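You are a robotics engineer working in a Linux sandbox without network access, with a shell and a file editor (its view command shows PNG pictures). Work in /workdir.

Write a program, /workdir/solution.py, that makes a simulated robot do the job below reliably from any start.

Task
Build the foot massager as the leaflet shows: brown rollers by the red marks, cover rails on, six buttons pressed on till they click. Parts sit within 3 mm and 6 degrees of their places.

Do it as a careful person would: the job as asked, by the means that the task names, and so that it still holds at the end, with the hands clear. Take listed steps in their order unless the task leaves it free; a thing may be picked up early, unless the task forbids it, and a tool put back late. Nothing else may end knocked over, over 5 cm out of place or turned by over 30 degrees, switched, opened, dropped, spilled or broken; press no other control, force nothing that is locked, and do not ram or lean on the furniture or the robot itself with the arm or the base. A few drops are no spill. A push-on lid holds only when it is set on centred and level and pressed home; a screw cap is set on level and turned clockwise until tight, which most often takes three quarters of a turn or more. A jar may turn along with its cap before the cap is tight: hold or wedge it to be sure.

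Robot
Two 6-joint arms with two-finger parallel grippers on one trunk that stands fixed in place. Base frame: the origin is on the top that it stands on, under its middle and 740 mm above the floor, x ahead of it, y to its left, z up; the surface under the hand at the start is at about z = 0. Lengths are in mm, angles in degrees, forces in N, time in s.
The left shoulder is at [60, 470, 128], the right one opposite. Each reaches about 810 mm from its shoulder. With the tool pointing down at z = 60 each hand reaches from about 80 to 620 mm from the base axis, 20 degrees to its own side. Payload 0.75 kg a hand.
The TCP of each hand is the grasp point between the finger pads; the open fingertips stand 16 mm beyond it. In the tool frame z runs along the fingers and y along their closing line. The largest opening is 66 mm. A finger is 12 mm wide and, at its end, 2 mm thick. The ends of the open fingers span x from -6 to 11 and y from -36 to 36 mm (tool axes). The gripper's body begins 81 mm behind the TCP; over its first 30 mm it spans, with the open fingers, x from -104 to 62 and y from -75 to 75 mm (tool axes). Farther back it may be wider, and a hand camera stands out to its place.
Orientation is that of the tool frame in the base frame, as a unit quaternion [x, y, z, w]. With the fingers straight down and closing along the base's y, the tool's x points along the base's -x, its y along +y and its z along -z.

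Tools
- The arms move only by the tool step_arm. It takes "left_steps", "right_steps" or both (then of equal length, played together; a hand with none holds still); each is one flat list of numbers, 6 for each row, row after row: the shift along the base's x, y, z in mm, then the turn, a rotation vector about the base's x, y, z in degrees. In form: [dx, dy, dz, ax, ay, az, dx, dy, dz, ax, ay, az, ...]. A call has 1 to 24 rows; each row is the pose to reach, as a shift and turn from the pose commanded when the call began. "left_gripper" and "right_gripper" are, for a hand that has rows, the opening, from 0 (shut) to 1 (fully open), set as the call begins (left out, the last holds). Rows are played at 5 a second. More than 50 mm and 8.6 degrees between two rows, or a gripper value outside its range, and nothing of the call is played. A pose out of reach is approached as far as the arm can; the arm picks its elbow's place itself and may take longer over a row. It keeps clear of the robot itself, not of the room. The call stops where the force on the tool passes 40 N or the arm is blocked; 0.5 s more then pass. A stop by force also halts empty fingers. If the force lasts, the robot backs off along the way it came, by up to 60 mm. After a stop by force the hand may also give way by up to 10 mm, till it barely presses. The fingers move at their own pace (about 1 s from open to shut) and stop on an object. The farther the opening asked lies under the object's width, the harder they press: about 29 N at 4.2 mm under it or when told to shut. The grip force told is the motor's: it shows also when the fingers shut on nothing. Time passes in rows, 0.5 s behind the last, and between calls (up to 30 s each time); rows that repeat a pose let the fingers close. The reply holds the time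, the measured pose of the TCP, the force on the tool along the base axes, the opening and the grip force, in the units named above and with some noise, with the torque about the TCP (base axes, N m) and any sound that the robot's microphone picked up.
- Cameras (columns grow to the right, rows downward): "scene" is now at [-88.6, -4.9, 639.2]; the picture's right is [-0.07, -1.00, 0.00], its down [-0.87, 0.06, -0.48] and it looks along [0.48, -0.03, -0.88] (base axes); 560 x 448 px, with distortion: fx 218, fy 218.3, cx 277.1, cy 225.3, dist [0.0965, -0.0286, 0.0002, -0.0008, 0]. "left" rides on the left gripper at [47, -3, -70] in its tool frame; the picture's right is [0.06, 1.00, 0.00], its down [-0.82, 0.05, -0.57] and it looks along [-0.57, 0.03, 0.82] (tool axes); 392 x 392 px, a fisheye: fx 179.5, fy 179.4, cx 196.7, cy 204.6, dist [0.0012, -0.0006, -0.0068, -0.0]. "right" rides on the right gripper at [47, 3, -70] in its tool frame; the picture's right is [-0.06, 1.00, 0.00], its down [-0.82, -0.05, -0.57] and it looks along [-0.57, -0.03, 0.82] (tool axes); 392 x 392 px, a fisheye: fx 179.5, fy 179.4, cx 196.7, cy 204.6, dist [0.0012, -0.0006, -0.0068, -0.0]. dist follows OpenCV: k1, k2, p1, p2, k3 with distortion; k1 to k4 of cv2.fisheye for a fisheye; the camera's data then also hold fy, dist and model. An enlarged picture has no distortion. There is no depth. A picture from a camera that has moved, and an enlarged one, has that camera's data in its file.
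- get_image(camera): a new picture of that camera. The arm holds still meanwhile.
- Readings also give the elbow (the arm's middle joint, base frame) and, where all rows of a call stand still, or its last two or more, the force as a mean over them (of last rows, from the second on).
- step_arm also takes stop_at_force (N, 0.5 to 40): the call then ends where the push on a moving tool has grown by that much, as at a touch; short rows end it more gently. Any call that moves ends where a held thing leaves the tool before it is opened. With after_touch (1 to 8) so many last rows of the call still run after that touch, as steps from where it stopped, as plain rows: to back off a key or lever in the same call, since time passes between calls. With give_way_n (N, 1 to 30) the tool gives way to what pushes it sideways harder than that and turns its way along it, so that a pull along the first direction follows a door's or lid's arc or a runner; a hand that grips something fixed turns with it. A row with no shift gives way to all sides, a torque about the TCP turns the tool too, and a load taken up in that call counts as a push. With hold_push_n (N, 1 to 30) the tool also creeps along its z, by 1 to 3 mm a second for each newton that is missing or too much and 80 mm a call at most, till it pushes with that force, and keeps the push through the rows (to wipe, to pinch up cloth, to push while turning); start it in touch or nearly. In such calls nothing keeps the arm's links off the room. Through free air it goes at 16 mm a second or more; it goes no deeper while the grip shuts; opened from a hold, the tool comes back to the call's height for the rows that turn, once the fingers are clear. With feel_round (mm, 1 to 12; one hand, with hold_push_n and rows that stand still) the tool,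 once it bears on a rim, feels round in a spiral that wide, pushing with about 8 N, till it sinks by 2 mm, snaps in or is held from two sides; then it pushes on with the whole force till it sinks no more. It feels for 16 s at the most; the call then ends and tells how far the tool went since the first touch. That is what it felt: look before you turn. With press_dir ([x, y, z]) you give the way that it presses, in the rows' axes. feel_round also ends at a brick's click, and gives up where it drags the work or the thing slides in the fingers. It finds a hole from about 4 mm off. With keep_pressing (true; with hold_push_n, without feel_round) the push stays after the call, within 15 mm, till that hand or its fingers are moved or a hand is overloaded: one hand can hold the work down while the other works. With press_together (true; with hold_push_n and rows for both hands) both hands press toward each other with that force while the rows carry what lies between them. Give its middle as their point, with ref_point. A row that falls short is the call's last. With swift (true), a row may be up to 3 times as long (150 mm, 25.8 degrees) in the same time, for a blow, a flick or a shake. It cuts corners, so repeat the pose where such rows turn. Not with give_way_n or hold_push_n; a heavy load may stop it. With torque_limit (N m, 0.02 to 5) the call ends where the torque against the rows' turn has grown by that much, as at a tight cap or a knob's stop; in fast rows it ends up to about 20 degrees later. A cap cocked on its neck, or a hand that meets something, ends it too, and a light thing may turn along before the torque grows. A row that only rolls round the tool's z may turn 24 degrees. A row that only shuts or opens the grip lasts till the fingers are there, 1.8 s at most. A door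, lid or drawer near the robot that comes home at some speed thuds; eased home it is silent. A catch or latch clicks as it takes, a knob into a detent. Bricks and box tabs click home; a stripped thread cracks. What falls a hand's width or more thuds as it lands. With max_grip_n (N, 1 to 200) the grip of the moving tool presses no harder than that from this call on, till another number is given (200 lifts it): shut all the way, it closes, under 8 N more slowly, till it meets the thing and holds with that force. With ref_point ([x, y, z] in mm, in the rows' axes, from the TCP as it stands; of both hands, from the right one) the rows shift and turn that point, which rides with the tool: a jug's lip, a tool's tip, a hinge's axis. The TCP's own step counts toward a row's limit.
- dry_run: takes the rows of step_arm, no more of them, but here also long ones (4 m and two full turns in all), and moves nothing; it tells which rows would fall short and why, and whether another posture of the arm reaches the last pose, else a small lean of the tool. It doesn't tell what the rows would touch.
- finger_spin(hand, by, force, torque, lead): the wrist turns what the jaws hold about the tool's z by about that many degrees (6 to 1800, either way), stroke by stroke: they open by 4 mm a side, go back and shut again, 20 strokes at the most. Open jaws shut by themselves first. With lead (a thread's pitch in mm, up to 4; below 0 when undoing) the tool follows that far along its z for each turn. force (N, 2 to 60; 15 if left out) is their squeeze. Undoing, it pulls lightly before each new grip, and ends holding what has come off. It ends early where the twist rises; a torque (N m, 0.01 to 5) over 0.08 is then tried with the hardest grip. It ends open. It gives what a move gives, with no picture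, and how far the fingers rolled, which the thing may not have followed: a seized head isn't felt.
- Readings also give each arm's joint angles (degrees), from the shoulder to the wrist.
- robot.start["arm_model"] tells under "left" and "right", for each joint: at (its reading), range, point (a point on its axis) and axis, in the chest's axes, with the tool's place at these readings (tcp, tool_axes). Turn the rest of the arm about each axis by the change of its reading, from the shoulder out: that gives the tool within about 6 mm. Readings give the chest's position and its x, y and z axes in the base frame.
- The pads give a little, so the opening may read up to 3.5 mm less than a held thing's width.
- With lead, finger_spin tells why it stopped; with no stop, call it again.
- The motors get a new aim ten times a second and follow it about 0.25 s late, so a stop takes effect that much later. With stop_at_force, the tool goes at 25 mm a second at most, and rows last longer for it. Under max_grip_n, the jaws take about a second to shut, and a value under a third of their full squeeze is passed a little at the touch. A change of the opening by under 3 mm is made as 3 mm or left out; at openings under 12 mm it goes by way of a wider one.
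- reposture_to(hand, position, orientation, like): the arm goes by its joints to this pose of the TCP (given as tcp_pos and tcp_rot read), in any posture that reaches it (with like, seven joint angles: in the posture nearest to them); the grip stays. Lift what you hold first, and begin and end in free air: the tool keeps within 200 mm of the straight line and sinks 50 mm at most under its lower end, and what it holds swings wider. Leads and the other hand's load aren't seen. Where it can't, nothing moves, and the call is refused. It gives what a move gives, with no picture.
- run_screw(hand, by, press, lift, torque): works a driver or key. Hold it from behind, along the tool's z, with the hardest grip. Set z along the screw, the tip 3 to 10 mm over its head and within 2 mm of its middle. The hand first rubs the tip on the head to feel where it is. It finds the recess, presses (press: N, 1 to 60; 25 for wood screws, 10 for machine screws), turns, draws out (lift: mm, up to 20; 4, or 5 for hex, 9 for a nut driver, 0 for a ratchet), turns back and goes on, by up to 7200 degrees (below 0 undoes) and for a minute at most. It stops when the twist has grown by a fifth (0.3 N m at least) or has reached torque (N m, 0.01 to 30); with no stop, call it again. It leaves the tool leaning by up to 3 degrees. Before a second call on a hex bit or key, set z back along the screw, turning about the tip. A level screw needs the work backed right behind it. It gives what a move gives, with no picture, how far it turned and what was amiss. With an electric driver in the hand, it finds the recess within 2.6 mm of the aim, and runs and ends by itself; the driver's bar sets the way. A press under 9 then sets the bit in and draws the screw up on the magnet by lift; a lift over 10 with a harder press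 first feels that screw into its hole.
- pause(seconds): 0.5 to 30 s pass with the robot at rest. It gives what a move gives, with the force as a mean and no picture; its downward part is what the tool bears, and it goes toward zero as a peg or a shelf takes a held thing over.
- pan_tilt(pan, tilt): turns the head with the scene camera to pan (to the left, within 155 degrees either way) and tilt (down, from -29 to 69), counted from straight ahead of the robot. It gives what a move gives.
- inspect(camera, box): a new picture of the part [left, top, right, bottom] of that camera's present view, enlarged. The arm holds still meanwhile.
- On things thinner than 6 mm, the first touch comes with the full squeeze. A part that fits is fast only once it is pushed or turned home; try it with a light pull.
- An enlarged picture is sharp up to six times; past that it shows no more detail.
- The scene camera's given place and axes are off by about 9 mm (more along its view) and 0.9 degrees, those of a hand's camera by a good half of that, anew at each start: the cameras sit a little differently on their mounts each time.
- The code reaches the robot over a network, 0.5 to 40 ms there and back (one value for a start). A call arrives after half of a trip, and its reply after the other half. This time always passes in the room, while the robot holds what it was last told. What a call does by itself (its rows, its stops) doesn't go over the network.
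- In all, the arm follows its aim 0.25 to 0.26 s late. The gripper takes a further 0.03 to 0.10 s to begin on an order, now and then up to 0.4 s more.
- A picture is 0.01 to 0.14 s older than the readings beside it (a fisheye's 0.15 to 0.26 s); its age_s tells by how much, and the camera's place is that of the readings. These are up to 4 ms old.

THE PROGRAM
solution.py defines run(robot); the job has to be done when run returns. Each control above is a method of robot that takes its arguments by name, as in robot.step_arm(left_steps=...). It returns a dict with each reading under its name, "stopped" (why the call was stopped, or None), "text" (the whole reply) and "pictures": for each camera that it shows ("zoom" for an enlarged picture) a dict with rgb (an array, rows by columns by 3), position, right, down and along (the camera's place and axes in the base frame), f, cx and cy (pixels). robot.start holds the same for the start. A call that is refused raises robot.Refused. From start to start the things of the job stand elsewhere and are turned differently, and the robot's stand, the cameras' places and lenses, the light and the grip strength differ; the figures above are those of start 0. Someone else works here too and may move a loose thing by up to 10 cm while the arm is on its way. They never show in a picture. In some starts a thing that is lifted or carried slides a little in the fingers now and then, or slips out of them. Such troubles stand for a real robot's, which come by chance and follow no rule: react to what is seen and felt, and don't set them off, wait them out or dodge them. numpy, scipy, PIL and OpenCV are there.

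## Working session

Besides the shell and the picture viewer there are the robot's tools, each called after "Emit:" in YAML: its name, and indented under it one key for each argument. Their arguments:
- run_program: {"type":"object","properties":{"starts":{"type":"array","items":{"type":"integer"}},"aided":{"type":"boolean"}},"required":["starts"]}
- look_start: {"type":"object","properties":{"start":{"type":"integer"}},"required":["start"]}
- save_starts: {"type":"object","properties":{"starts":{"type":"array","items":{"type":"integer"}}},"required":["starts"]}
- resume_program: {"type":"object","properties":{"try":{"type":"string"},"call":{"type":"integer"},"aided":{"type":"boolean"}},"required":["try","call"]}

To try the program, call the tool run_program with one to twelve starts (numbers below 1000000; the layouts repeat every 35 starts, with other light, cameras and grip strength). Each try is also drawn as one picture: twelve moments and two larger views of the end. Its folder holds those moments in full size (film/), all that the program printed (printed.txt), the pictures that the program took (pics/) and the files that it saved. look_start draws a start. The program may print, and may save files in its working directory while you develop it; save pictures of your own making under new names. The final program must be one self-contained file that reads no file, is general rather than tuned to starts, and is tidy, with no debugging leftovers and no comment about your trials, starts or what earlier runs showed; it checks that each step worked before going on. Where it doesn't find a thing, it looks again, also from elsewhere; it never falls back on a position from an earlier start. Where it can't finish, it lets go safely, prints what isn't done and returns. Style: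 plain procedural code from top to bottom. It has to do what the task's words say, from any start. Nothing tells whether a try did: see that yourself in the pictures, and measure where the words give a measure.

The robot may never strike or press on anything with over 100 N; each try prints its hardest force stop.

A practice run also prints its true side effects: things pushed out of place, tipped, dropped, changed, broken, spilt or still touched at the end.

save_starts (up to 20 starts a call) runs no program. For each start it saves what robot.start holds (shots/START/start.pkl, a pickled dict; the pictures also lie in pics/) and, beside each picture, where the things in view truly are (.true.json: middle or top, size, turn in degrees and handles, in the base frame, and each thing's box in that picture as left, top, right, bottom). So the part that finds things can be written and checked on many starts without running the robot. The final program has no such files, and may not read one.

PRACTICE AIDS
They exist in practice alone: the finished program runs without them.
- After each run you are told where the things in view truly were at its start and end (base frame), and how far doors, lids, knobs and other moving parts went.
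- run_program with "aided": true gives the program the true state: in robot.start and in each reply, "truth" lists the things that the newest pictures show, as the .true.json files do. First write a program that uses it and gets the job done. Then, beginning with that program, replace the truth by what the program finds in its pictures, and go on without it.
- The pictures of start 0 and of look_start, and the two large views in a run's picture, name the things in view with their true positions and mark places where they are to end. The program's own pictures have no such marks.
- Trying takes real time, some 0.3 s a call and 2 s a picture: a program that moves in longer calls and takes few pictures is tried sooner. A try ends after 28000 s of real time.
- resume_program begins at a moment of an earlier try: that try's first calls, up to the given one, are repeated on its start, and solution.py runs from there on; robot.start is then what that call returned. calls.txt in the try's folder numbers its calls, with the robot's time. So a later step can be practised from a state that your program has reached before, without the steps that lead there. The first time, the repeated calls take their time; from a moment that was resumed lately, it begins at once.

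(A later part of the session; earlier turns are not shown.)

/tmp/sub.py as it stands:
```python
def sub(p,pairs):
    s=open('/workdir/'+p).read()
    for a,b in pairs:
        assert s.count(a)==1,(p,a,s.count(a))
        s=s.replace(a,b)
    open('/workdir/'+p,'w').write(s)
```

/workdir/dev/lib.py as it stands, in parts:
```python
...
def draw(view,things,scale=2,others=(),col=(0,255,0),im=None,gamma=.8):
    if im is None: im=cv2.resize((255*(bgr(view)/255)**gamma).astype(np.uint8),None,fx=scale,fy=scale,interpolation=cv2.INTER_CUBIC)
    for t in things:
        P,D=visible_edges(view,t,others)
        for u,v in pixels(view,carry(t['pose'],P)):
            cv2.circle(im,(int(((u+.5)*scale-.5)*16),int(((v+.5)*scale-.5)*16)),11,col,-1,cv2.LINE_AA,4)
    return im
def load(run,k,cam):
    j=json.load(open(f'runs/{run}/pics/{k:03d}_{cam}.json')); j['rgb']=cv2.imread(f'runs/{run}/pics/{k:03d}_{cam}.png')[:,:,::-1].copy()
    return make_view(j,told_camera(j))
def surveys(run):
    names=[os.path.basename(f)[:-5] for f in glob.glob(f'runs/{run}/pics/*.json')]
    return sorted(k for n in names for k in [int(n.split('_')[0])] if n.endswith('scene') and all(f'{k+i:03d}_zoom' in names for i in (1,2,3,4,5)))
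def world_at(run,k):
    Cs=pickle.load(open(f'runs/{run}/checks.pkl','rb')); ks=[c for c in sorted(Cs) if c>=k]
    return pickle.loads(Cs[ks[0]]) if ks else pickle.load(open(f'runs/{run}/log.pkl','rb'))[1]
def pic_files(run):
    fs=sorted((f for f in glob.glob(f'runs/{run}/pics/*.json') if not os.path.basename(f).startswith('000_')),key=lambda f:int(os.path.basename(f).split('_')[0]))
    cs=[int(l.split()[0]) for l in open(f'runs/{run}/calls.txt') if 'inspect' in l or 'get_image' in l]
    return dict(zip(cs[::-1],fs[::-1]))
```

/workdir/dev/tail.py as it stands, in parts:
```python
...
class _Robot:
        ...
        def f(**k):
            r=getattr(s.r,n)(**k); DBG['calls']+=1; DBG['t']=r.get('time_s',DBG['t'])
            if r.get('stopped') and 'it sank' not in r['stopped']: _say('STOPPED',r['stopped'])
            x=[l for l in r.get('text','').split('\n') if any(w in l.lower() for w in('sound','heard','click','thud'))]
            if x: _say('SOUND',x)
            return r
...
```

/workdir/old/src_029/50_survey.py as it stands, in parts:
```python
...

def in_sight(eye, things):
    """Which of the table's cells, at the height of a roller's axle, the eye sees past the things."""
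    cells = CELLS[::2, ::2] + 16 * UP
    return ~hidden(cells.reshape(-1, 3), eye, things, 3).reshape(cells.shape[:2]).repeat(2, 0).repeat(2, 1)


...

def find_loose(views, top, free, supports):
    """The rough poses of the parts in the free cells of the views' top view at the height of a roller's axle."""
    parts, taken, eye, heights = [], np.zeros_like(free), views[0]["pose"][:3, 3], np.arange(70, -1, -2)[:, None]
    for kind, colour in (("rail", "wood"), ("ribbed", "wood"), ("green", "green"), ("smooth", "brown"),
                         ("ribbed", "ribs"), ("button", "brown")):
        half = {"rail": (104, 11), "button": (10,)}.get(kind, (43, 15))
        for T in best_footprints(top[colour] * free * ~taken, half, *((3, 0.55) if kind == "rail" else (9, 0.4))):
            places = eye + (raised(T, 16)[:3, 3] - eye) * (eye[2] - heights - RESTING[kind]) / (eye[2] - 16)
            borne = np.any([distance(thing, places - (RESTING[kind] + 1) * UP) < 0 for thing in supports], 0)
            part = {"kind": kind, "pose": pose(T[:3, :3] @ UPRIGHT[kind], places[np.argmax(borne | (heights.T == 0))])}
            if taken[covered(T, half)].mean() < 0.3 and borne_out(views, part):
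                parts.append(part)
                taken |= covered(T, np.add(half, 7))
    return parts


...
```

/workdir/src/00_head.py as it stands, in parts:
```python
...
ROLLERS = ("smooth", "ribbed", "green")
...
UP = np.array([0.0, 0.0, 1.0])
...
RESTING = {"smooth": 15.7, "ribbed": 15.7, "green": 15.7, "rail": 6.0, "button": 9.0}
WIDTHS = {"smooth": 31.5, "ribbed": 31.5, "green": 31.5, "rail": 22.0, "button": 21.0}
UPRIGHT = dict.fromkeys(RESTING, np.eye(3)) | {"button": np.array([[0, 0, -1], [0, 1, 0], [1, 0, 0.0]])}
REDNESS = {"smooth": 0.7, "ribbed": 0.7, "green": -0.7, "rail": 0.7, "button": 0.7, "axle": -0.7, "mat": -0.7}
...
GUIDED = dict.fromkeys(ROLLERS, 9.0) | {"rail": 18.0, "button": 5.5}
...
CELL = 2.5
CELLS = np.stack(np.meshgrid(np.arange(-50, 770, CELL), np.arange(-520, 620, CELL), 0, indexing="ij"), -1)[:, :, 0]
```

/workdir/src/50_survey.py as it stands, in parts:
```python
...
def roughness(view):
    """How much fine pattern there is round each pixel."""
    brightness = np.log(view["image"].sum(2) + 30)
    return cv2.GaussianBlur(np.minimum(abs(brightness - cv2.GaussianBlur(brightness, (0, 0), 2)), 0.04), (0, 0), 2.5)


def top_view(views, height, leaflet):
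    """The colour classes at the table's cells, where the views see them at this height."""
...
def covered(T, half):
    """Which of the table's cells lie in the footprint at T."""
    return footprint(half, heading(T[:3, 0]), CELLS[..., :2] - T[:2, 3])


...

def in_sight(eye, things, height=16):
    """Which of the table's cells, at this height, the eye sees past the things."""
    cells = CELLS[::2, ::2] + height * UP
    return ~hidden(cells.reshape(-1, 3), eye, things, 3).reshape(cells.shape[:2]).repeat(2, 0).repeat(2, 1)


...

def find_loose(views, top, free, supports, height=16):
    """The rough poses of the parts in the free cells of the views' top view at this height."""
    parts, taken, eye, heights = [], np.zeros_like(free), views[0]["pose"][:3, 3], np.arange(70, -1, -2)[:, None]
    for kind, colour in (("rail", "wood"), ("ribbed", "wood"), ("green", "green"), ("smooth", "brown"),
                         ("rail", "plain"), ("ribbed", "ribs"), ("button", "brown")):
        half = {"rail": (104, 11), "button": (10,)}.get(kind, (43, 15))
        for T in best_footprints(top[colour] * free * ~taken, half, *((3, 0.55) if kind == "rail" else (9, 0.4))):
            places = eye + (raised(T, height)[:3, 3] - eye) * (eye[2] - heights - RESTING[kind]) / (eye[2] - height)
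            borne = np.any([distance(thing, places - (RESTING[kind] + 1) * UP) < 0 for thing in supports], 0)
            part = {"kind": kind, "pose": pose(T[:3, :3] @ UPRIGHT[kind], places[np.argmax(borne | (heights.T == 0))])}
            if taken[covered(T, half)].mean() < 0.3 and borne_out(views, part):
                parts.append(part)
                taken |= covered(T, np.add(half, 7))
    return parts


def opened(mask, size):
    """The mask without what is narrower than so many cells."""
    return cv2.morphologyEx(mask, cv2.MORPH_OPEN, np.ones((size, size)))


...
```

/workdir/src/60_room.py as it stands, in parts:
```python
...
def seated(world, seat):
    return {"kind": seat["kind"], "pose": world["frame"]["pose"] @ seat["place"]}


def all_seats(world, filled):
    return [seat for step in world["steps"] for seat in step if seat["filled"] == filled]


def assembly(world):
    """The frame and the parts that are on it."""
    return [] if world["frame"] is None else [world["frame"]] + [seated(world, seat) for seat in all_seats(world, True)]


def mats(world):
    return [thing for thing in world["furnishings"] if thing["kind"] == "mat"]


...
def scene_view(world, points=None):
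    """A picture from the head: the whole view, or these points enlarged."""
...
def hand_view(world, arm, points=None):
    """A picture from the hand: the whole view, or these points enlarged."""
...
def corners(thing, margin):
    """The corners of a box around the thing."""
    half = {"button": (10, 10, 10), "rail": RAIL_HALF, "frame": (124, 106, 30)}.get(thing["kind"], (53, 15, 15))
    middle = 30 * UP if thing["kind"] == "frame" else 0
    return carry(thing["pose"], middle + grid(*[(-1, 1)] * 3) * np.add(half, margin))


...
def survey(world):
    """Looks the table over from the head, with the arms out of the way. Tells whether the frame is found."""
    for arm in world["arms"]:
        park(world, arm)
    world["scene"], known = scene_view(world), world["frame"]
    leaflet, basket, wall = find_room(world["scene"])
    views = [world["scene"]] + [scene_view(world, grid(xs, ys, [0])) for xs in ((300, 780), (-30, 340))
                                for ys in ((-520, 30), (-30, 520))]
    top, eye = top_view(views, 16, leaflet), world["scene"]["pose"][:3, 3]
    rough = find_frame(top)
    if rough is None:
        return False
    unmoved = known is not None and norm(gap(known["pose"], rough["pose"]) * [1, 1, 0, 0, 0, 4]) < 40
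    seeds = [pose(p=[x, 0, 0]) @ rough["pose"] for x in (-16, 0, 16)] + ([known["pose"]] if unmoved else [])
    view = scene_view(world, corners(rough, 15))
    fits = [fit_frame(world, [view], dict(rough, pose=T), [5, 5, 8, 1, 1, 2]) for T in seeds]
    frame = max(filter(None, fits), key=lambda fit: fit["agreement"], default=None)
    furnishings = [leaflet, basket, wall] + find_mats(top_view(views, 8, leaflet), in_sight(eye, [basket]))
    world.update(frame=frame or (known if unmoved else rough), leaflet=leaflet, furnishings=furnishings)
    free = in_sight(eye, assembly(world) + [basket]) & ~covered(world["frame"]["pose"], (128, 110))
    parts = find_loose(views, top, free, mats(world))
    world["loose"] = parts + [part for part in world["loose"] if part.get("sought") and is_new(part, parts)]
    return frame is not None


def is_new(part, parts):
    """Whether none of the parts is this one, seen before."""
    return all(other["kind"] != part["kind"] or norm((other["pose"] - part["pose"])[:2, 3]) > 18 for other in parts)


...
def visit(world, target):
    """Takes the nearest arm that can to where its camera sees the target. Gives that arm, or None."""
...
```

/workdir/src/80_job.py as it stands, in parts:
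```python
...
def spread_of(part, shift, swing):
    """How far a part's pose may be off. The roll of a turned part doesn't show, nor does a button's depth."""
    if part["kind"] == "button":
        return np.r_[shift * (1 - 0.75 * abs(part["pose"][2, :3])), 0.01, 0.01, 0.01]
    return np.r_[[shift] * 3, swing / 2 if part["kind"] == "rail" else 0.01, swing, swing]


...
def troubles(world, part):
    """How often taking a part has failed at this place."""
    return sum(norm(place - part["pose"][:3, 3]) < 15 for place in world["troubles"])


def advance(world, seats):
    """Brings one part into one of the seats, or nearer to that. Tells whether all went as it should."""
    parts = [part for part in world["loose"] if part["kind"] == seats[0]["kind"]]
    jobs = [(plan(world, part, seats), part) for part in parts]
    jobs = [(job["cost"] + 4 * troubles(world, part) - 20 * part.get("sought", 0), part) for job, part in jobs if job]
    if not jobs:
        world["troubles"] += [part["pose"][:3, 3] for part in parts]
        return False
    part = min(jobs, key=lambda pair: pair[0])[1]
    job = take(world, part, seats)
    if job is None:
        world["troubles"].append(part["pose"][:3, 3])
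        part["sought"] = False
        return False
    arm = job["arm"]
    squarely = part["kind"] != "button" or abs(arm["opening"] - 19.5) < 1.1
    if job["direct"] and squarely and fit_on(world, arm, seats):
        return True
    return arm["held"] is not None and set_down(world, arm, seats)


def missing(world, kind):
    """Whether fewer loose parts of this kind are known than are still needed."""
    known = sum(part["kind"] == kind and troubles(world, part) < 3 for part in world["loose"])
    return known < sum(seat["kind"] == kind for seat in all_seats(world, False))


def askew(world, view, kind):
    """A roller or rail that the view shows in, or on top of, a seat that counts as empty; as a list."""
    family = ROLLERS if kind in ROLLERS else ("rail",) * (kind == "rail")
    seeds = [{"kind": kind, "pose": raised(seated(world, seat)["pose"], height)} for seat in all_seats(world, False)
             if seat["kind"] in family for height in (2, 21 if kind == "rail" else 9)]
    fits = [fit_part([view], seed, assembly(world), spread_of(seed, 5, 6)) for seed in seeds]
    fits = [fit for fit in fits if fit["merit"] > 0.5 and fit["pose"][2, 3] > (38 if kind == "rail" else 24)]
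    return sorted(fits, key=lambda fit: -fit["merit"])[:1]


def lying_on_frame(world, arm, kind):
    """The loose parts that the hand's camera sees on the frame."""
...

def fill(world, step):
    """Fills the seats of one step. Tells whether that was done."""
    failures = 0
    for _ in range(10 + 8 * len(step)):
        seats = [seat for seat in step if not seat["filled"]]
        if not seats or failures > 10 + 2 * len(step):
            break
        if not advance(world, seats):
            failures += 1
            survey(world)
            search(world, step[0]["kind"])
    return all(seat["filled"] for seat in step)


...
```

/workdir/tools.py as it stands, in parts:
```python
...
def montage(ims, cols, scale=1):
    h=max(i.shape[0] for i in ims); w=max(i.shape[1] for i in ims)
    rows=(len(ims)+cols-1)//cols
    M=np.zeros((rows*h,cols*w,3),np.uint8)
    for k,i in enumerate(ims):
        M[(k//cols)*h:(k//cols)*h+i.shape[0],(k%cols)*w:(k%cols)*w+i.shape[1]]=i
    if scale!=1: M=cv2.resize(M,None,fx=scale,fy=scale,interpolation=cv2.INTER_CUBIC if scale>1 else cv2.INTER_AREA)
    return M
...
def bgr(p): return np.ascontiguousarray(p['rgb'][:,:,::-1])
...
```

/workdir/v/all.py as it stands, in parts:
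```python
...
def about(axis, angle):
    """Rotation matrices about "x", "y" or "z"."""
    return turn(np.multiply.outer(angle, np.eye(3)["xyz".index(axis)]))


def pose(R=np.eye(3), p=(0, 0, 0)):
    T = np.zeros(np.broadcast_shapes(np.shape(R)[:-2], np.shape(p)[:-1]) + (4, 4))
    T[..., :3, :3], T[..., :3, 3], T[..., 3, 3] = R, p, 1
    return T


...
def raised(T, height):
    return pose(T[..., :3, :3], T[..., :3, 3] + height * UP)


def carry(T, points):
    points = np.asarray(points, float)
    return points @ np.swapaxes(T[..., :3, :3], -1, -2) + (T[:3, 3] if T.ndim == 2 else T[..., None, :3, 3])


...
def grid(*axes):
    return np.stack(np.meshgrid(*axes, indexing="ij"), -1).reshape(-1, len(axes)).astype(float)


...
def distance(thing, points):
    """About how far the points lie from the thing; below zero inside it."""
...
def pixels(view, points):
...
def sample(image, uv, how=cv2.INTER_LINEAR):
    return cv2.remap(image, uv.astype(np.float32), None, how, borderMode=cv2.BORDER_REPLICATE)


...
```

```bash
cd /workdir; grep "NOTE\|SOUGHT\|TAKE\|take ->\|fit_on\|set_down\|sits\|VISIT\|SECOND" runs/030_start159/printed.txt | sed 's/  */ /g; s/\[ /[/g' | cut -c1-100 | head -90
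```

```text
[6 0s] TAKE smooth (322.2 -246.8 23.7|90 90)
[17 133s] take -> ('right', 'direct', 'cost 0.1', 'tilt 1', 'open', 29.8)
[43 162s] sits True
[43 162s] fit_on -> True
[43 162s] TAKE smooth (376.6 217.4 23.7|90 90)
[56 188s] take -> ('left', 'direct', 'cost 2.0', 'tilt 16', 'open', 29.4)
[58 195s] NOTE drop smooth (386.8 -42.2 100.6|170 91)
[63 203s] fit_on -> False
[63 203s] set_down -> False False
[73 225s] VISIT [333.44 6.63 30.01] left
[75 225s] SOUGHT smooth (404.6 83.0 35.6|-10 77)
[75 225s] TAKE smooth (404.6 83.0 35.6|-10 77)
[77 235s] take -> None
[85 251s] VISIT [333.47 6.63 29.97] left
[87 251s] SOUGHT smooth (378.1 -65.4 33.1|-11 96)
[87 251s] SOUGHT smooth (265.9 -36.7 51.7|171 90)
[87 251s] TAKE smooth (378.1 -65.4 33.1|-11 96)
[99 280s] take -> ('right', 'direct', 'cost 0.4', 'tilt 5', 'open', 29.4)
[125 311s] sits True
[125 311s] fit_on -> True
[125 311s] TAKE ribbed (388.9 -246.8 23.7|90 90)
[138 333s] take -> ('right', 'direct', 'cost 0.5', 'tilt 0', 'open', 29.8)
[140 341s] NOTE drop ribbed (338.3 -16.6 101.5|-160 90)
[143 348s] fit_on -> False
[143 348s] set_down -> False False
[152 368s] VISIT [332.53 4.79 29.94] left
[154 368s] SOUGHT smooth (265.9 -36.7 51.7|171 90)
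[154 368s] SOUGHT ribbed (265.4 -46.1 39.4|-11 91)
[154 368s] TAKE ribbed (265.4 -46.1 39.4|-11 91)
[158 390s] take -> None
[167 410s] VISIT [332.52 4.79 29.95] left
[169 410s] SOUGHT smooth (265.9 -36.7 51.7|171 90)
[169 410s] SOUGHT ribbed (265.7 -44.0 31.0|-5 96)
[169 410s] TAKE ribbed (265.7 -44.0 31.0|-5 96)
[174 447s] take -> None
[183 465s] VISIT [332.53 4.79 29.94] left
[185 465s] SOUGHT smooth (265.9 -36.7 51.7|171 90)
[185 465s] SOUGHT ribbed (266.0 -36.6 29.5|-13 91)
[185 465s] TAKE ribbed (458.0 -246.8 23.7|90 90)
[196 516s] take -> ('right', 'direct', 'cost 0.5', 'tilt 1', 'open', 29.8)
[218 568s] fit_on -> False
[231 604s] set_down -> True (49.7 -179.8 15.7|75 90)
[231 604s] TAKE ribbed (49.7 -179.8 15.7|75 90)
[243 652s] take -> ('right', 'direct', 'cost 0.6', 'tilt 0', 'open', 29.4)
[270 717s] NOTE drop ribbed (345.9 -5.0 97.2|-168 90)
[273 722s] fit_on -> False
[273 722s] set_down -> False False
[282 742s] VISIT [332.26 4.55 30.08] left
[285 752s] VISIT [278.29 15.13 30.09] left
[289 768s] VISIT [386.24 -6.02 30.07] right
[291 768s] SOUGHT smooth (265.9 -36.7 51.7|171 90)
[291 768s] SOUGHT ribbed (266.0 -36.6 29.5|-13 91)
[291 768s] SOUGHT ribbed (255.4 -53.6 61.7|0 90)
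[291 768s] TAKE ribbed (255.4 -53.6 61.7|0 90)
[293 801s] take -> None
[301 818s] VISIT [332.27 4.55 30.08] left
[304 828s] VISIT [278.29 15.12 30.09] left
[306 828s] SOUGHT smooth (265.9 -36.7 51.7|171 90)
[306 828s] SOUGHT ribbed (266.0 -36.6 29.5|-13 91)
[306 828s] SOUGHT ribbed (395.0 -68.0 57.7|81 90)
[306 828s] TAKE ribbed (395.0 -68.0 57.7|81 90)
[309 866s] take -> None
[317 882s] VISIT [332.27 4.55 30.07] left
[320 891s] VISIT [278.3 15.13 30.08] left
[322 891s] SOUGHT smooth (265.9 -36.7 51.7|171 90)
[322 891s] SOUGHT ribbed (266.0 -36.6 29.5|-13 91)
[322 891s] SOUGHT ribbed (394.9 -67.9 57.7|81 90)
[322 891s] TAKE ribbed (394.9 -67.9 57.7|81 90)
[325 930s] take -> None
[333 945s] VISIT [332.3 4.54 30.03] left
[336 955s] VISIT [278.32 15.12 30.03] left
[340 972s] VISIT [386.27 -6.03 30.03] right
[343 982s] VISIT [160.11 -94.19 0.01] right
[346 993s] VISIT [210.09 160.96 0.04] left
[349 1003s] VISIT [454.51 -151.86 0.01] right
[352 1013s] VISIT [504.49 103.29 0.04] left
[355 1022s] VISIT [140. -330. 0.] right
[358 1031s] VISIT [140. 330. 0.] left
[361 1040s] VISIT [500. -330. 0.] right
[364 1049s] VISIT [500. 330. 0.] left
[365 1049s] SOUGHT smooth (265.9 -36.7 51.7|171 90)
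[365 1049s] SOUGHT ribbed (266.0 -36.6 29.5|-13 91)
[365 1049s] SOUGHT ribbed (397.5 355.1 23.7|162 90)
[365 1049s] TAKE ribbed (397.5 355.1 23.7|162 90)
[367 1081s] take -> None
[375 1096s] VISIT [332.27 4.55 30.08] left
[378 1105s] VISIT [278.3 15.13 30.08] left
[380 1105s] SOUGHT smooth (265.9 -36.7 51.7|171 90)
[380 1105s] SOUGHT ribbed (266.0 -36.6 29.5|-13 91)
[380 1105s] SOUGHT ribbed (287.8 104.6 26.5|-16 65)
```

```bash
cd /workdir && ls runs/030_start159/pics | grep png | awk -F_ '$1>=195 && $1<=210 || $1>=330 && $1<=345' | tr '\n' ' '; sed -n 200,210p runs/030_start159/calls.txt; sed -n 20,60p dev/lib.py
```

```text
203_zoom.png 208_zoom.png 209_right.png 335_zoom.png 338_zoom.png 339_right.png 340_zoom.png 343_zoom.png 344_right.png 345_right.png 200 356.0 s inspect
201 356.1 s inspect
202 356.1 s inspect
203 356.1 s inspect
204 356.8 s inspect
205 367.9 s step_arm
206 367.9 s get_image
207 368.0 s inspect
208 381.9 s step_arm
209 387.2 s step_arm
210 389.7 s step_arm
def world_at(run,k):
    Cs=pickle.load(open(f'runs/{run}/checks.pkl','rb')); ks=[c for c in sorted(Cs) if c>=k]
    return pickle.loads(Cs[ks[0]]) if ks else pickle.load(open(f'runs/{run}/log.pkl','rb'))[1]
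def pic_files(run):
    fs=sorted((f for f in glob.glob(f'runs/{run}/pics/*.json') if not os.path.basename(f).startswith('000_')),key=lambda f:int(os.path.basename(f).split('_')[0]))
    cs=[int(l.split()[0]) for l in open(f'runs/{run}/calls.txt') if 'inspect' in l or 'get_image' in l]
    return dict(zip(cs[::-1],fs[::-1]))
```

```bash
cd /workdir && ls runs/030_start159/pics | grep png | tr '\n' ' ' | cut -c1-1500; echo; ls runs/030_start159/pics | wc -l; grep -c "inspect\|get_image" runs/030_start159/calls.txt; ls runs/029_start159/pics | wc -l; grep -c "inspect\|get_image" runs/029_start159/calls.txt
```

```text
067_zoom.png 068_scene.png 069_zoom.png 070_zoom.png 071_zoom.png 072_zoom.png 073_zoom.png 076_zoom.png 079_zoom.png 086_zoom.png 090_zoom.png 091_right.png 092_zoom.png 094_zoom.png 095_right.png 097_zoom.png 110_zoom.png 115_zoom.png 116_right.png 122_zoom.png 126_zoom.png 131_zoom.png 145_scene.png 146_zoom.png 147_zoom.png 148_zoom.png 149_zoom.png 150_zoom.png 153_left.png 154_zoom.png 156_zoom.png 159_scene.png 160_zoom.png 161_zoom.png 162_zoom.png 163_zoom.png 164_zoom.png 166_left.png 167_zoom.png 172_zoom.png 175_zoom.png 181_zoom.png 183_zoom.png 184_right.png 185_zoom.png 203_zoom.png 208_zoom.png 209_right.png 212_zoom.png 216_zoom.png 223_zoom.png 232_scene.png 233_zoom.png 234_zoom.png 235_zoom.png 236_zoom.png 237_zoom.png 239_left.png 240_zoom.png 245_zoom.png 248_scene.png 249_zoom.png 250_zoom.png 251_zoom.png 252_zoom.png 253_zoom.png 255_left.png 256_zoom.png 259_zoom.png 262_zoom.png 265_scene.png 266_zoom.png 267_zoom.png 268_zoom.png 269_zoom.png 270_zoom.png 272_left.png 273_zoom.png 277_zoom.png 280_zoom.png 285_zoom.png 291_zoom.png 292_right.png 293_zoom.png 295_zoom.png 296_right.png 297_right.png 298_zoom.png 300_zoom.png 301_right.png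 302_right.png 304_zoom.png 306_zoom.png 307_right.png 308_right.png 309_zoom.png 310_scene.png 313_zoom.png 326_zoom.png 329_zoom.png 335_zoom.png 338_zoom.png 339_right.png 340_zoom.png 343_zoom.png 344_right.png 345_right.png 347_zoom.png 349_zoom.png 350_right.png 351_right.png 352_zoom.png 370_scene.png 371_zo

606
332
666
330
```

```bash
cd /workdir && ls runs/030_start159/pics | grep "left.png\|right.png" | sort -n | tail -32 | tr '\n' ' '; python3 - <<'E'
from tools import *
import glob,os
fs=sorted(glob.glob('runs/030_start159/pics/*.png'),key=lambda f:int(os.path.basename(f).split('_')[0]))
n=[os.path.basename(f) for f in fs]
i=n.index('166_left.png'); j=n.index('239_left.png')
k=[a for a in range(len(n)-1) if ('left' in n[a] or 'right' in n[a]) and 'zoom' in n[a+1]][-3:]
print([n[a] for a in k])
ims=[cv2.resize(cv2.imread(fs[a]),(500,500)) for a in (i,j,k[-1],i+1,j+1,k[-1]+1)]
cv2.imwrite('v/a.png',montage(ims,3))
E
```

```text
583_left.png 586_right.png 589_left.png 593_right.png 596_left.png 599_right.png 602_left.png 613_left.png 616_left.png 620_right.png 623_right.png 626_left.png 629_right.png 632_left.png 635_right.png 639_left.png 642_right.png 645_left.png 660_left.png 664_left.png 665_left.png 711_left.png 714_left.png 718_right.png 721_right.png 724_left.png 727_right.png 730_left.png 733_right.png 736_left.png 740_right.png 743_left.png ['711_left.png', '714_left.png', '718_right.png']
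```

View /workdir/v/a.png

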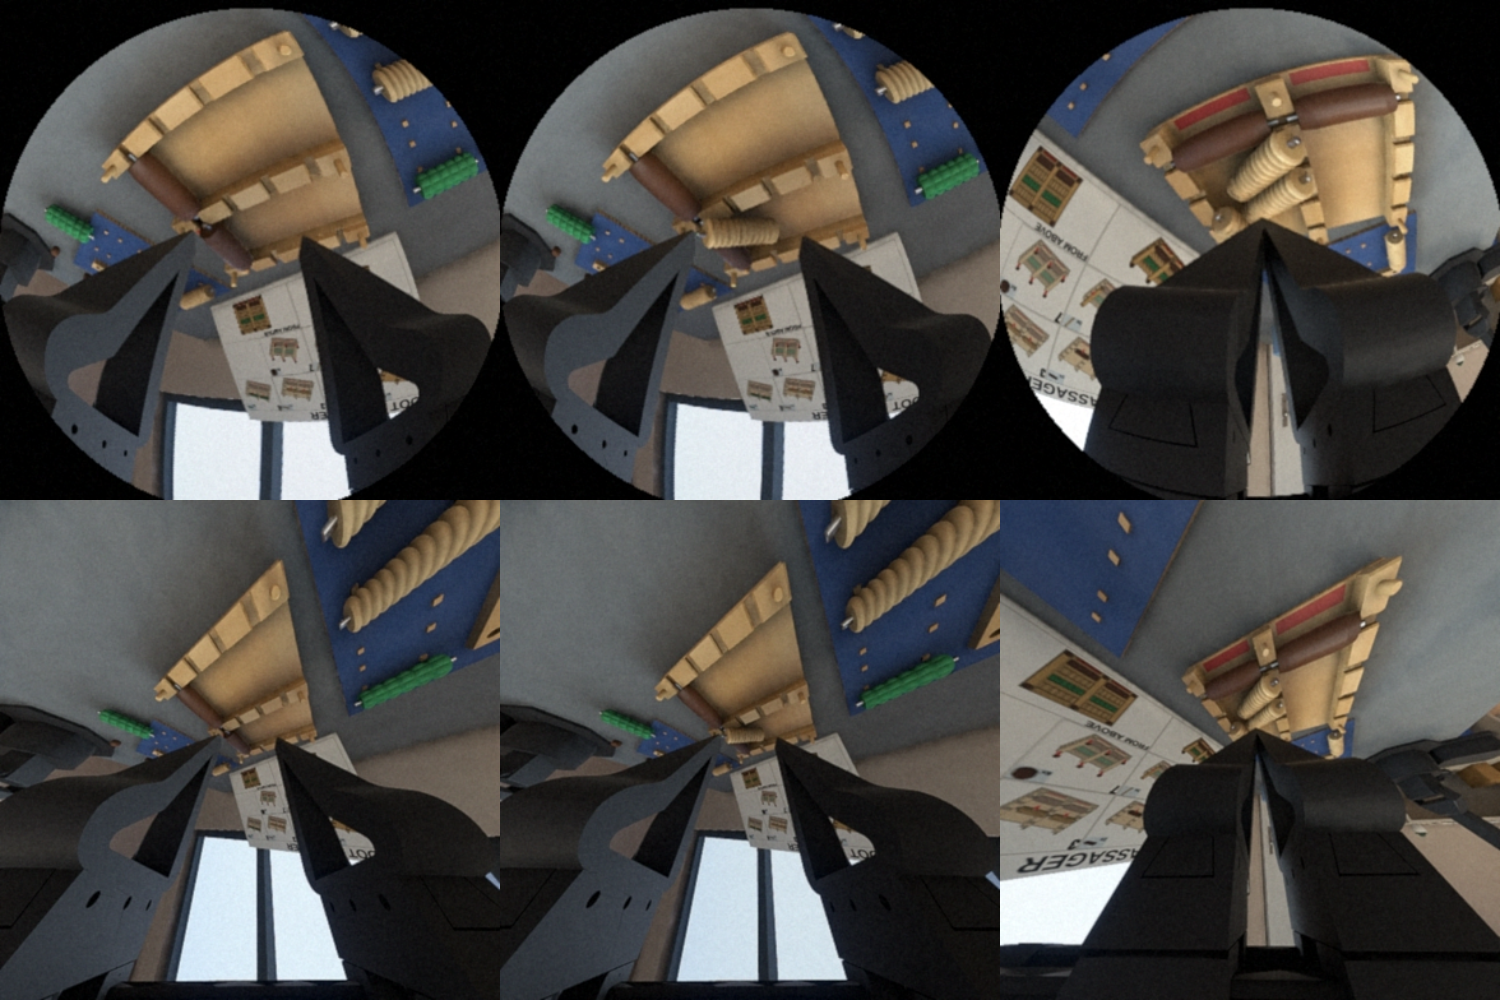

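```bash
cd /workdir && cat > dev/d1.py <<'E'
import sys; sys.path.insert(0,'dev')
from lib import *
run='030_start159'; ks=surveys(run); print(ks)
ims=[cv2.resize(bgr(load(run,k+5,'zoom')),(500,450)) for k in (ks[1],ks[3],ks[4],ks[7],ks[-3],ks[-1])]
print(load(run,ks[1]+5,'zoom')['rgb'].shape,load(run,ks[1]+5,'zoom')['f'])
cv2.imwrite('v/a.png',montage(ims,3))
E
python3 dev/d1.py
```

```text
[68, 145, 159, 232, 248, 265, 370, 390, 407, 424, 468, 483, 492, 536, 551, 563, 606, 704]
(445, 560, 3) 1010.9
```

View /workdir/v/a.png

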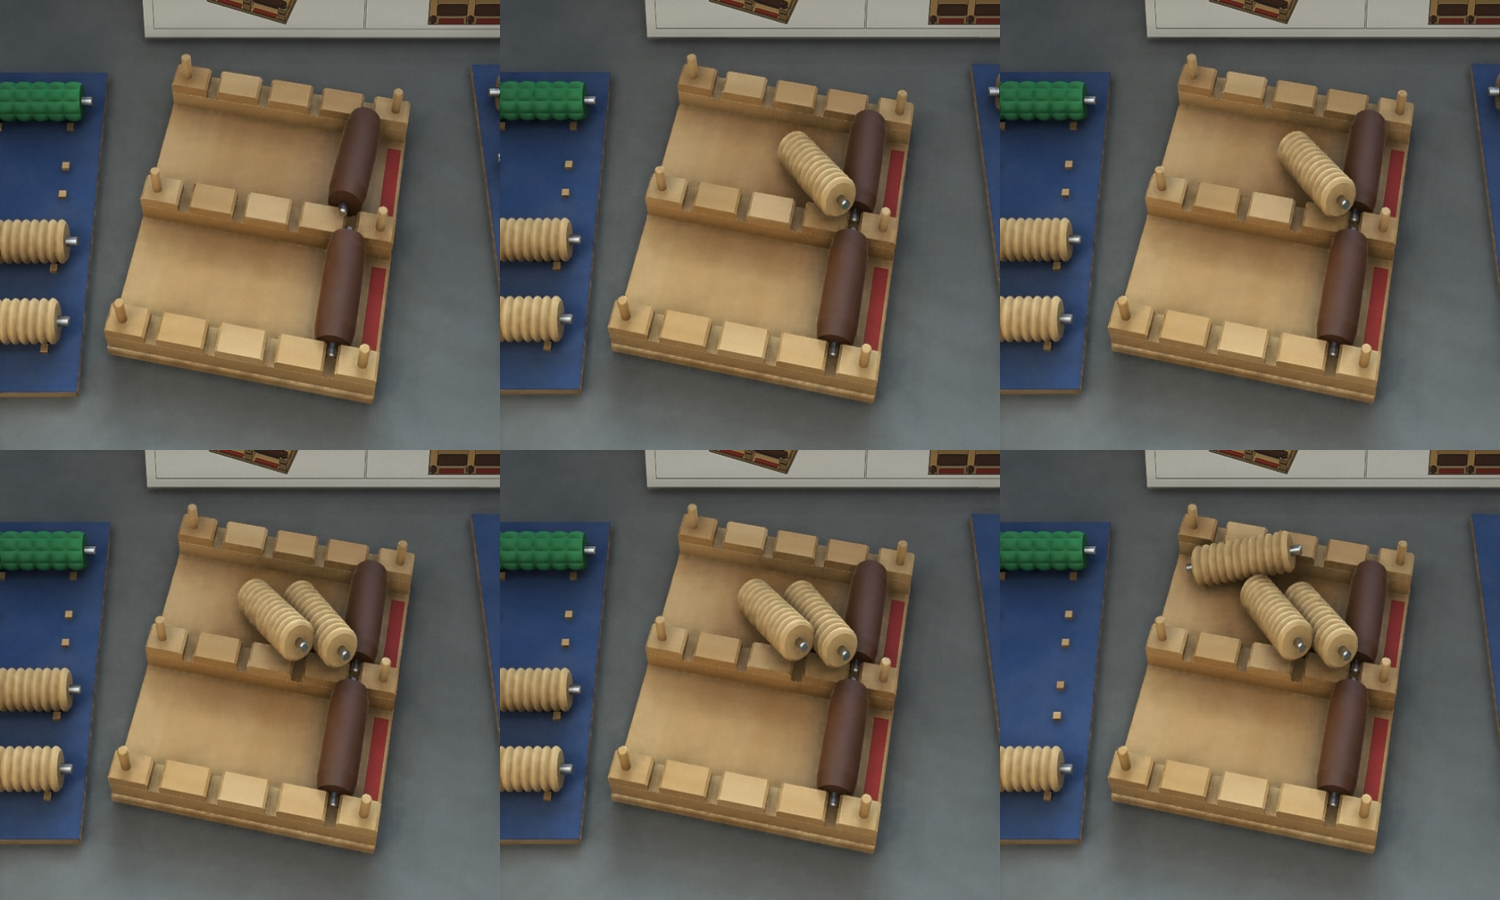

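```bash
cd /workdir && cat > dev/d2.py <<'E'
import sys; sys.path.insert(0,'dev')
from lib import *
ims=[]
for run,idx in (('030_start159',(3,-1)),('029_start148',(-3,-1))):
  ks=surveys(run); W=pickle.load(open(f'runs/{run}/log.pkl','rb'))[1]
  for k in [ks[i] for i in idx]:
    v=load(run,k+5,'zoom'); v['pose']=W['scene error']@v['pose']
    top=top_view([v],40,W['leaflet']); i,j=((W['frame']['pose'][:2,3]-CELLS[0,0,:2])/CELL).astype(int)
    im=np.zeros((*CELLS.shape[:2],3),np.uint8)
    for n,c in (('plain',(120,200,230)),('brown',(30,60,120)),('green',(0,160,0)),('red',(0,0,255)),('ribs',(255,255,255))): im[top[n]>0]=c
    rgb=sample(bgr(v),pixels(v,CELLS+40*UP)); r=sample(roughness(v),pixels(v,CELLS+40*UP))
    ims+=[cv2.resize(a[i-62:i+62,j-62:j+62][::-1,::-1],None,fx=2.5,fy=2.5,interpolation=cv2.INTER_NEAREST) for a in (rgb,im,np.dstack([(r/0.04*255).astype(np.uint8)]*3))]
ims=[ims[3*a+b] for b in range(3) for a in range(4)]
cv2.imwrite('v/a.png',montage(ims,4))
E
python3 dev/d2.py
```

```text
(no output)
```

View /workdir/v/a.png

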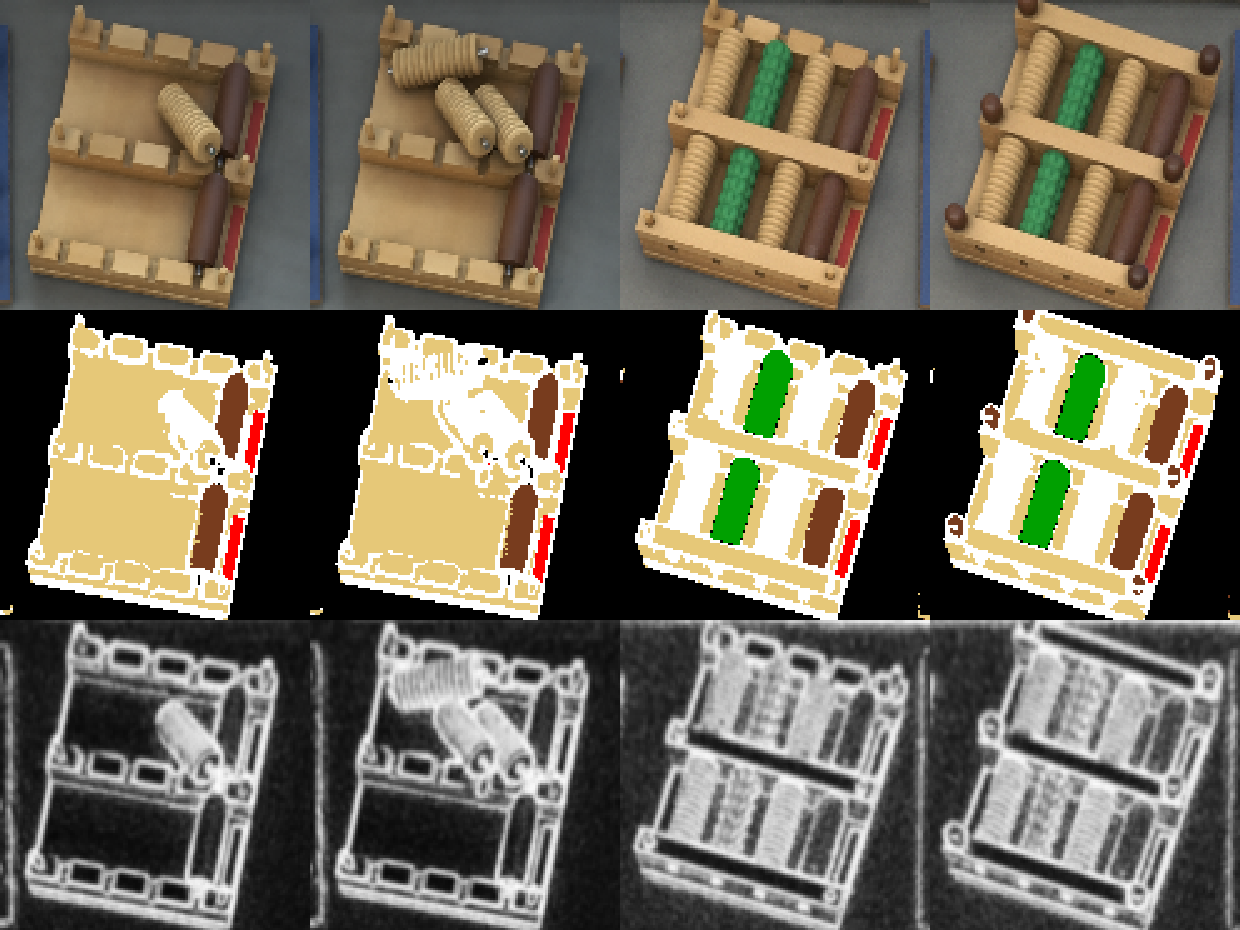

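```bash
cd /workdir && python3 - <<'E'
import sys; sys.path.insert(0,'/tmp')
from sub import sub
sub('src/50_survey.py',[('''def in_sight(eye, things, height=16):
    """Which of the table's cells, at this height, the eye sees past the things."""
    cells = CELLS[::2, ::2] + height * UP
''','''def in_sight(eye, things):
    """Which of the table's cells, at the height of a roller's axle, the eye sees past the things."""
    cells = CELLS[::2, ::2] + 16 * UP
'''),
('''def find_loose(views, top, free, supports, height=16):
    """The rough poses of the parts in the free cells of the views' top view at this height."""
''','''def find_loose(views, top, free, supports):
    """The rough poses of the parts in the free cells of the views' top view at the height of a roller's axle."""
'''),
('''(raised(T, height)[:3, 3] - eye) * (eye[2] - heights - RESTING[kind]) / (eye[2] - height)''',
 '''(raised(T, 16)[:3, 3] - eye) * (eye[2] - heights - RESTING[kind]) / (eye[2] - 16)'''),
('''("rail", "plain"), ("ribbed", "ribs"), ("button", "brown")):''','''("ribbed", "ribs"), ("button", "brown")):'''),
('''def opened(mask, size):''','''def at_cells(values, points):
    """The values that a map of the table's cells has under the points."""
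    uv = (points - CELLS[0, 0])[..., 1::-1] / CELL
    return sample(np.asarray(values, np.float32), uv.reshape(len(uv), -1, 2)).reshape(uv.shape[:-1])


def resting_poses(kind, things, area):
    """Batches of the poses in which such a part may come to rest on the things, with its middle in the area."""
    (length, _), floor = FOOTPRINTS[kind], np.full(area.shape, RESTING[kind])
    near = cv2.dilate(area.astype(np.uint8), np.ones((31, 31))) > 0
    for height in np.arange(RESTING[kind], 90, 2):
        touches = np.any([distance(thing, CELLS[near] + height * UP) < RESTING[kind] for thing in things], 0)
        floor[near] = np.where(touches, height + 1, floor[near])
    places, along = CELLS[::2, ::2][area[::2, ::2]], np.linspace(-length, length, 15)
    slopes = np.arange(-36, 37, 3) * (kind != "button")
    for yaw in range(0, 1 if kind == "button" else 180, 4 if kind == "rail" else 9):
        under = at_cells(floor, places[:, None] + np.outer(along, about("z", yaw)[:, 0]))
        heights = (under[:, None] + np.outer(np.tan(np.radians(slopes)), along)).max(2) + abs(slopes) / 100
        R = about("z", yaw) @ about("y", slopes)[heights.argmin(1)]
        yield pose(R, places + np.outer(heights.min(1), UP))


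def likely_rests(kind, things, area, mask, eye):
    """The resting poses at which such a part, seen from the eye, best fills the mask at an axle's height."""
    length, width = FOOTPRINTS[kind]
    core = grid(np.linspace(-0.9, 0.9, 11) * max(length, 7), np.multiply([-0.6, 0, 0.6], width), [0])
    rim = np.r_[grid(np.linspace(-length, length, 7), [-width - 8, width + 8], [0]),
                grid([-length - 15, length + 15], [-5, 0, 5], [0])]
    poses, scores, found = [], [], []
    for T in resting_poses(kind, things, area):
        inner, outer = (at_cells(mask, eye + (X - eye) * (eye[2] - 16) / (eye[2] - X[..., 2:])).mean(1)
                        for X in (carry(T, core), carry(T, rim)))
        poses.append(T[inner > 0.4])
        scores.append((inner - 0.5 * outer)[inner > 0.4])
    poses = np.concatenate(poses)[np.argsort(-np.concatenate(scores))[:3000]]
    while len(poses) and len(found) < 12:
        found.append(poses[0] @ pose(UPRIGHT[kind]))
        poses = poses[norm((poses - poses[0])[:, :3] * [length, 0, 0, 1], axis=(1, 2)) > 10]
    return found


def opened(mask, size):''')])
sub('src/00_head.py',[('''UPRIGHT = dict''','''FOOTPRINTS = dict.fromkeys(ROLLERS, (43, 15)) | {"rail": (104, 11), "button": (0, 10)}
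LOOKS = {"smooth": "brown", "ribbed": "ribs", "green": "green", "rail": "plain", "button": "brown"}
UPRIGHT = dict''')])
s=open('src/80_job.py').read()
a=s.index('def askew(world, view, kind):'); b=s.index('def fill(world, step):')
s=s[:a]+'''def lying_on_frame(world, kind):
    """The loose part of this kind that the head sees on the frame or leaning on it; as a list."""
    frame, things, view = world["frame"], assembly(world), scene_view(world, corners(world["frame"], 30))
    eye, alikes = view["pose"][:3, 3], [part for part in things[1:] if LOOKS[part["kind"]] == LOOKS[kind]]
    mask = top_view([view], 16, world["leaflet"])[LOOKS[kind]] * in_sight(eye, alikes + [frame] * (kind == "rail"))
    seeds = likely_rests(kind, things, covered(frame["pose"], (160, 140)), mask, eye)
    seeds += [raised(seated(world, seat)["pose"], height) for seat in all_seats(world, False)
              if seat["kind"] == kind and kind not in ROLLERS for height in (2, GUIDED[kind])]
    seeds = [{"kind": kind, "pose": T} for T in seeds]
    fits = [fit_part([view], seed, things, spread_of(seed, 4, 5)) for seed in seeds]
    fits = [fit for fit in fits if fit["merit"] > 0.55 and is_new(fit, alikes)]
    return sorted(fits, key=lambda fit: -fit["merit"])[:1]


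def lying_on_table(world, middle):
    """The loose parts that a hand's camera sees on the table round this point."""
    arm = visit(world, middle)
    if arm is None:
        return []
    view = hand_view(world, arm)
    free = covered(pose(p=middle), (200,)) & ~covered(world["frame"]["pose"], (130, 112))
    free &= in_sight(view["pose"][:3, 3], assembly(world))
    return find_loose([view], top_view([view], 16, world["leaflet"]), free, mats(world))


def search(world, kind):
    """Looks for missing parts: on the frame, and then from the hands round it and over the rest of the table."""
    near = carry(world["frame"]["pose"], grid((-150, 150), (-130, 130), [0]))
    for middle in [None, *near, *grid((140, 500), (-330, 330), [0])]:
        if not missing(world, kind):
            break
        for part in lying_on_frame(world, kind) if middle is None else lying_on_table(world, middle):
            if part["kind"] == kind and troubles(world, part) < 3 and is_new(part, world["loose"]):
                world["loose"].append({"kind": kind, "pose": part["pose"], "sought": True})


'''+s[b:]
s=s.replace('''        part["sought"] = False
''','')
open('src/80_job.py','w').write(s)
sub('src/60_room.py',[('''    parts = find_loose(views, top, free, mats(world))
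    world["loose"] = parts + [part for part in world["loose"] if part.get("sought") and is_new(part, parts)]
''','''    world["loose"] = find_loose(views, top, free, mats(world))
''')])
E
cat > dev/d3.py <<'E'
import sys; sys.path.insert(0,'dev')
from lib import *
run=sys.argv[1]; ks=surveys(run); ims=[]
Cs=pickle.load(open(f'runs/{run}/checks.pkl','rb')); off=int(sys.argv[2])
_fp=fit_part
def fit_part(views,rough,others,spread):
    r=_fp(views,rough,others,spread); ALL.append((rough,r)); return r
for a in sys.argv[3:]:
    i,kind=a.split(':'); k=ks[int(i)]; W=world_at(run,k-off)
    v=load(run,k+5,'zoom'); v['pose']=W['scene error']@v['pose']; scene_view=lambda w,p:v; ALL=[]
    t=time.time(); r=lying_on_frame(W,kind)
    print(k,kind,len(all_seats(W,True)),'%.0fs'%(time.time()-t),[(p['pose'][:3,3],p['pose'][:3,0]) for p in r],np.array([f['merit'] for _,f in ALL]))
    ims.append(cv2.resize(draw(v,r,1.5,assembly(W),(255,0,0)),(500,420)))
cv2.imwrite('v/a.png',montage(ims,3))
E
OMP_NUM_THREADS=1 python3 dev/d3.py 030_start159 82 1:smooth 3:ribbed 7:ribbed -1:ribbed 1:ribbed 3:smooth
```

```text
Traceback (most recent call last):
  File "/workdir/dev/d3.py", line 11, in <module>
    t=time.time(); r=lying_on_frame(W,kind)
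                     ~~~~~~~~~~~~~~^^^^^^^^
  File "/workdir/v/all.py", line 1723, in lying_on_frame
    frame, things, view = world["frame"], assembly(world), scene_view(world, corners(world["frame"], 30))
                                                           ~~~~~~~~~~^^^^^^^^^^^^^^^^^^^^^^^^^^^^^^^^^^^^
  File "/workdir/v/all.py", line 988, in scene_view
    box = box_around(world["scene"], points, 2)
                     ~~~~~^^^^^^^^^
KeyError: 'scene'
```

```bash
cd /workdir && cat > dev/d3.py <<'E'
import sys; sys.path.insert(0,'dev')
import lib
from lib import *
run=sys.argv[1]; ks=surveys(run); ims=[]; off=int(sys.argv[2])
call={int(os.path.basename(f).split('_')[0]):c for c,f in pic_files(run).items()}
_fp=fit_part; ALL=[]
def fp(views,rough,others,spread):
    r=_fp(views,rough,others,spread); ALL.append((rough,r)); return r
lib.fit_part=fp
for a in sys.argv[3:]:
    i,kind=a.split(':'); k=ks[int(i)]; W=world_at(run,call[k]-off)
    v=load(run,k+5,'zoom'); v['pose']=W['scene error']@v['pose']; lib.scene_view=lambda w,p:v; ALL.clear()
    t=time.time(); r=lying_on_frame(W,kind)
    print(k,kind,len(all_seats(W,True)),'%.0fs'%(time.time()-t),[(p['pose'][:3,3],p['pose'][:3,0]) for p in r],np.array([f['merit'] for _,f in ALL]))
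    ims.append(cv2.resize(draw(v,r,1.5,assembly(W),(255,0,0)),(500,420)))
cv2.imwrite('v/a.png',montage(ims,3))
E
OMP_NUM_THREADS=1 python3 dev/d3.py 030_start159 53 1:smooth 3:ribbed 7:ribbed -1:ribbed 1:ribbed 3:smooth
```

```text
145 smooth 1 2s [(array([378.57, -67.76,  32.98]), array([-0.96,  0.26,  0.07]))] [1.06 1.06 0.6  1.   1.07 1.07 0.53 1.05 1.06 0.49 0.38 1.06]
232 ribbed 2 6s [(array([361.59, -32.29,  38.75]), array([ 0.82,  0.43, -0.37]))] [0.64 0.62 0.65 0.64 0.48 0.65 0.13 0.64 0.64 0.17 0.16 0.59]
390 ribbed 2 5s [] [0.36 0.04 0.04 0.51 0.53 0.53 0.04 0.52 0.26 0.17 0.37 0.23]
704 ribbed 2 5s [(array([424.86,  29.52,  36.28]), array([ 0.06,  0.96, -0.28]))] [0.51 0.41 0.33 0.66 0.12 0.28 0.27 0.   0.05 0.1  0.37 0.5 ]
145 ribbed 1 4s [(array([215.98, -61.37,  60.61]), array([-0.89,  0.14, -0.43]))] [0.34 0.32 0.3  0.62 0.23 0.2  0.56 0.11 0.26 0.09 0.19 0.36]
232 smooth 2 1s [] []
```

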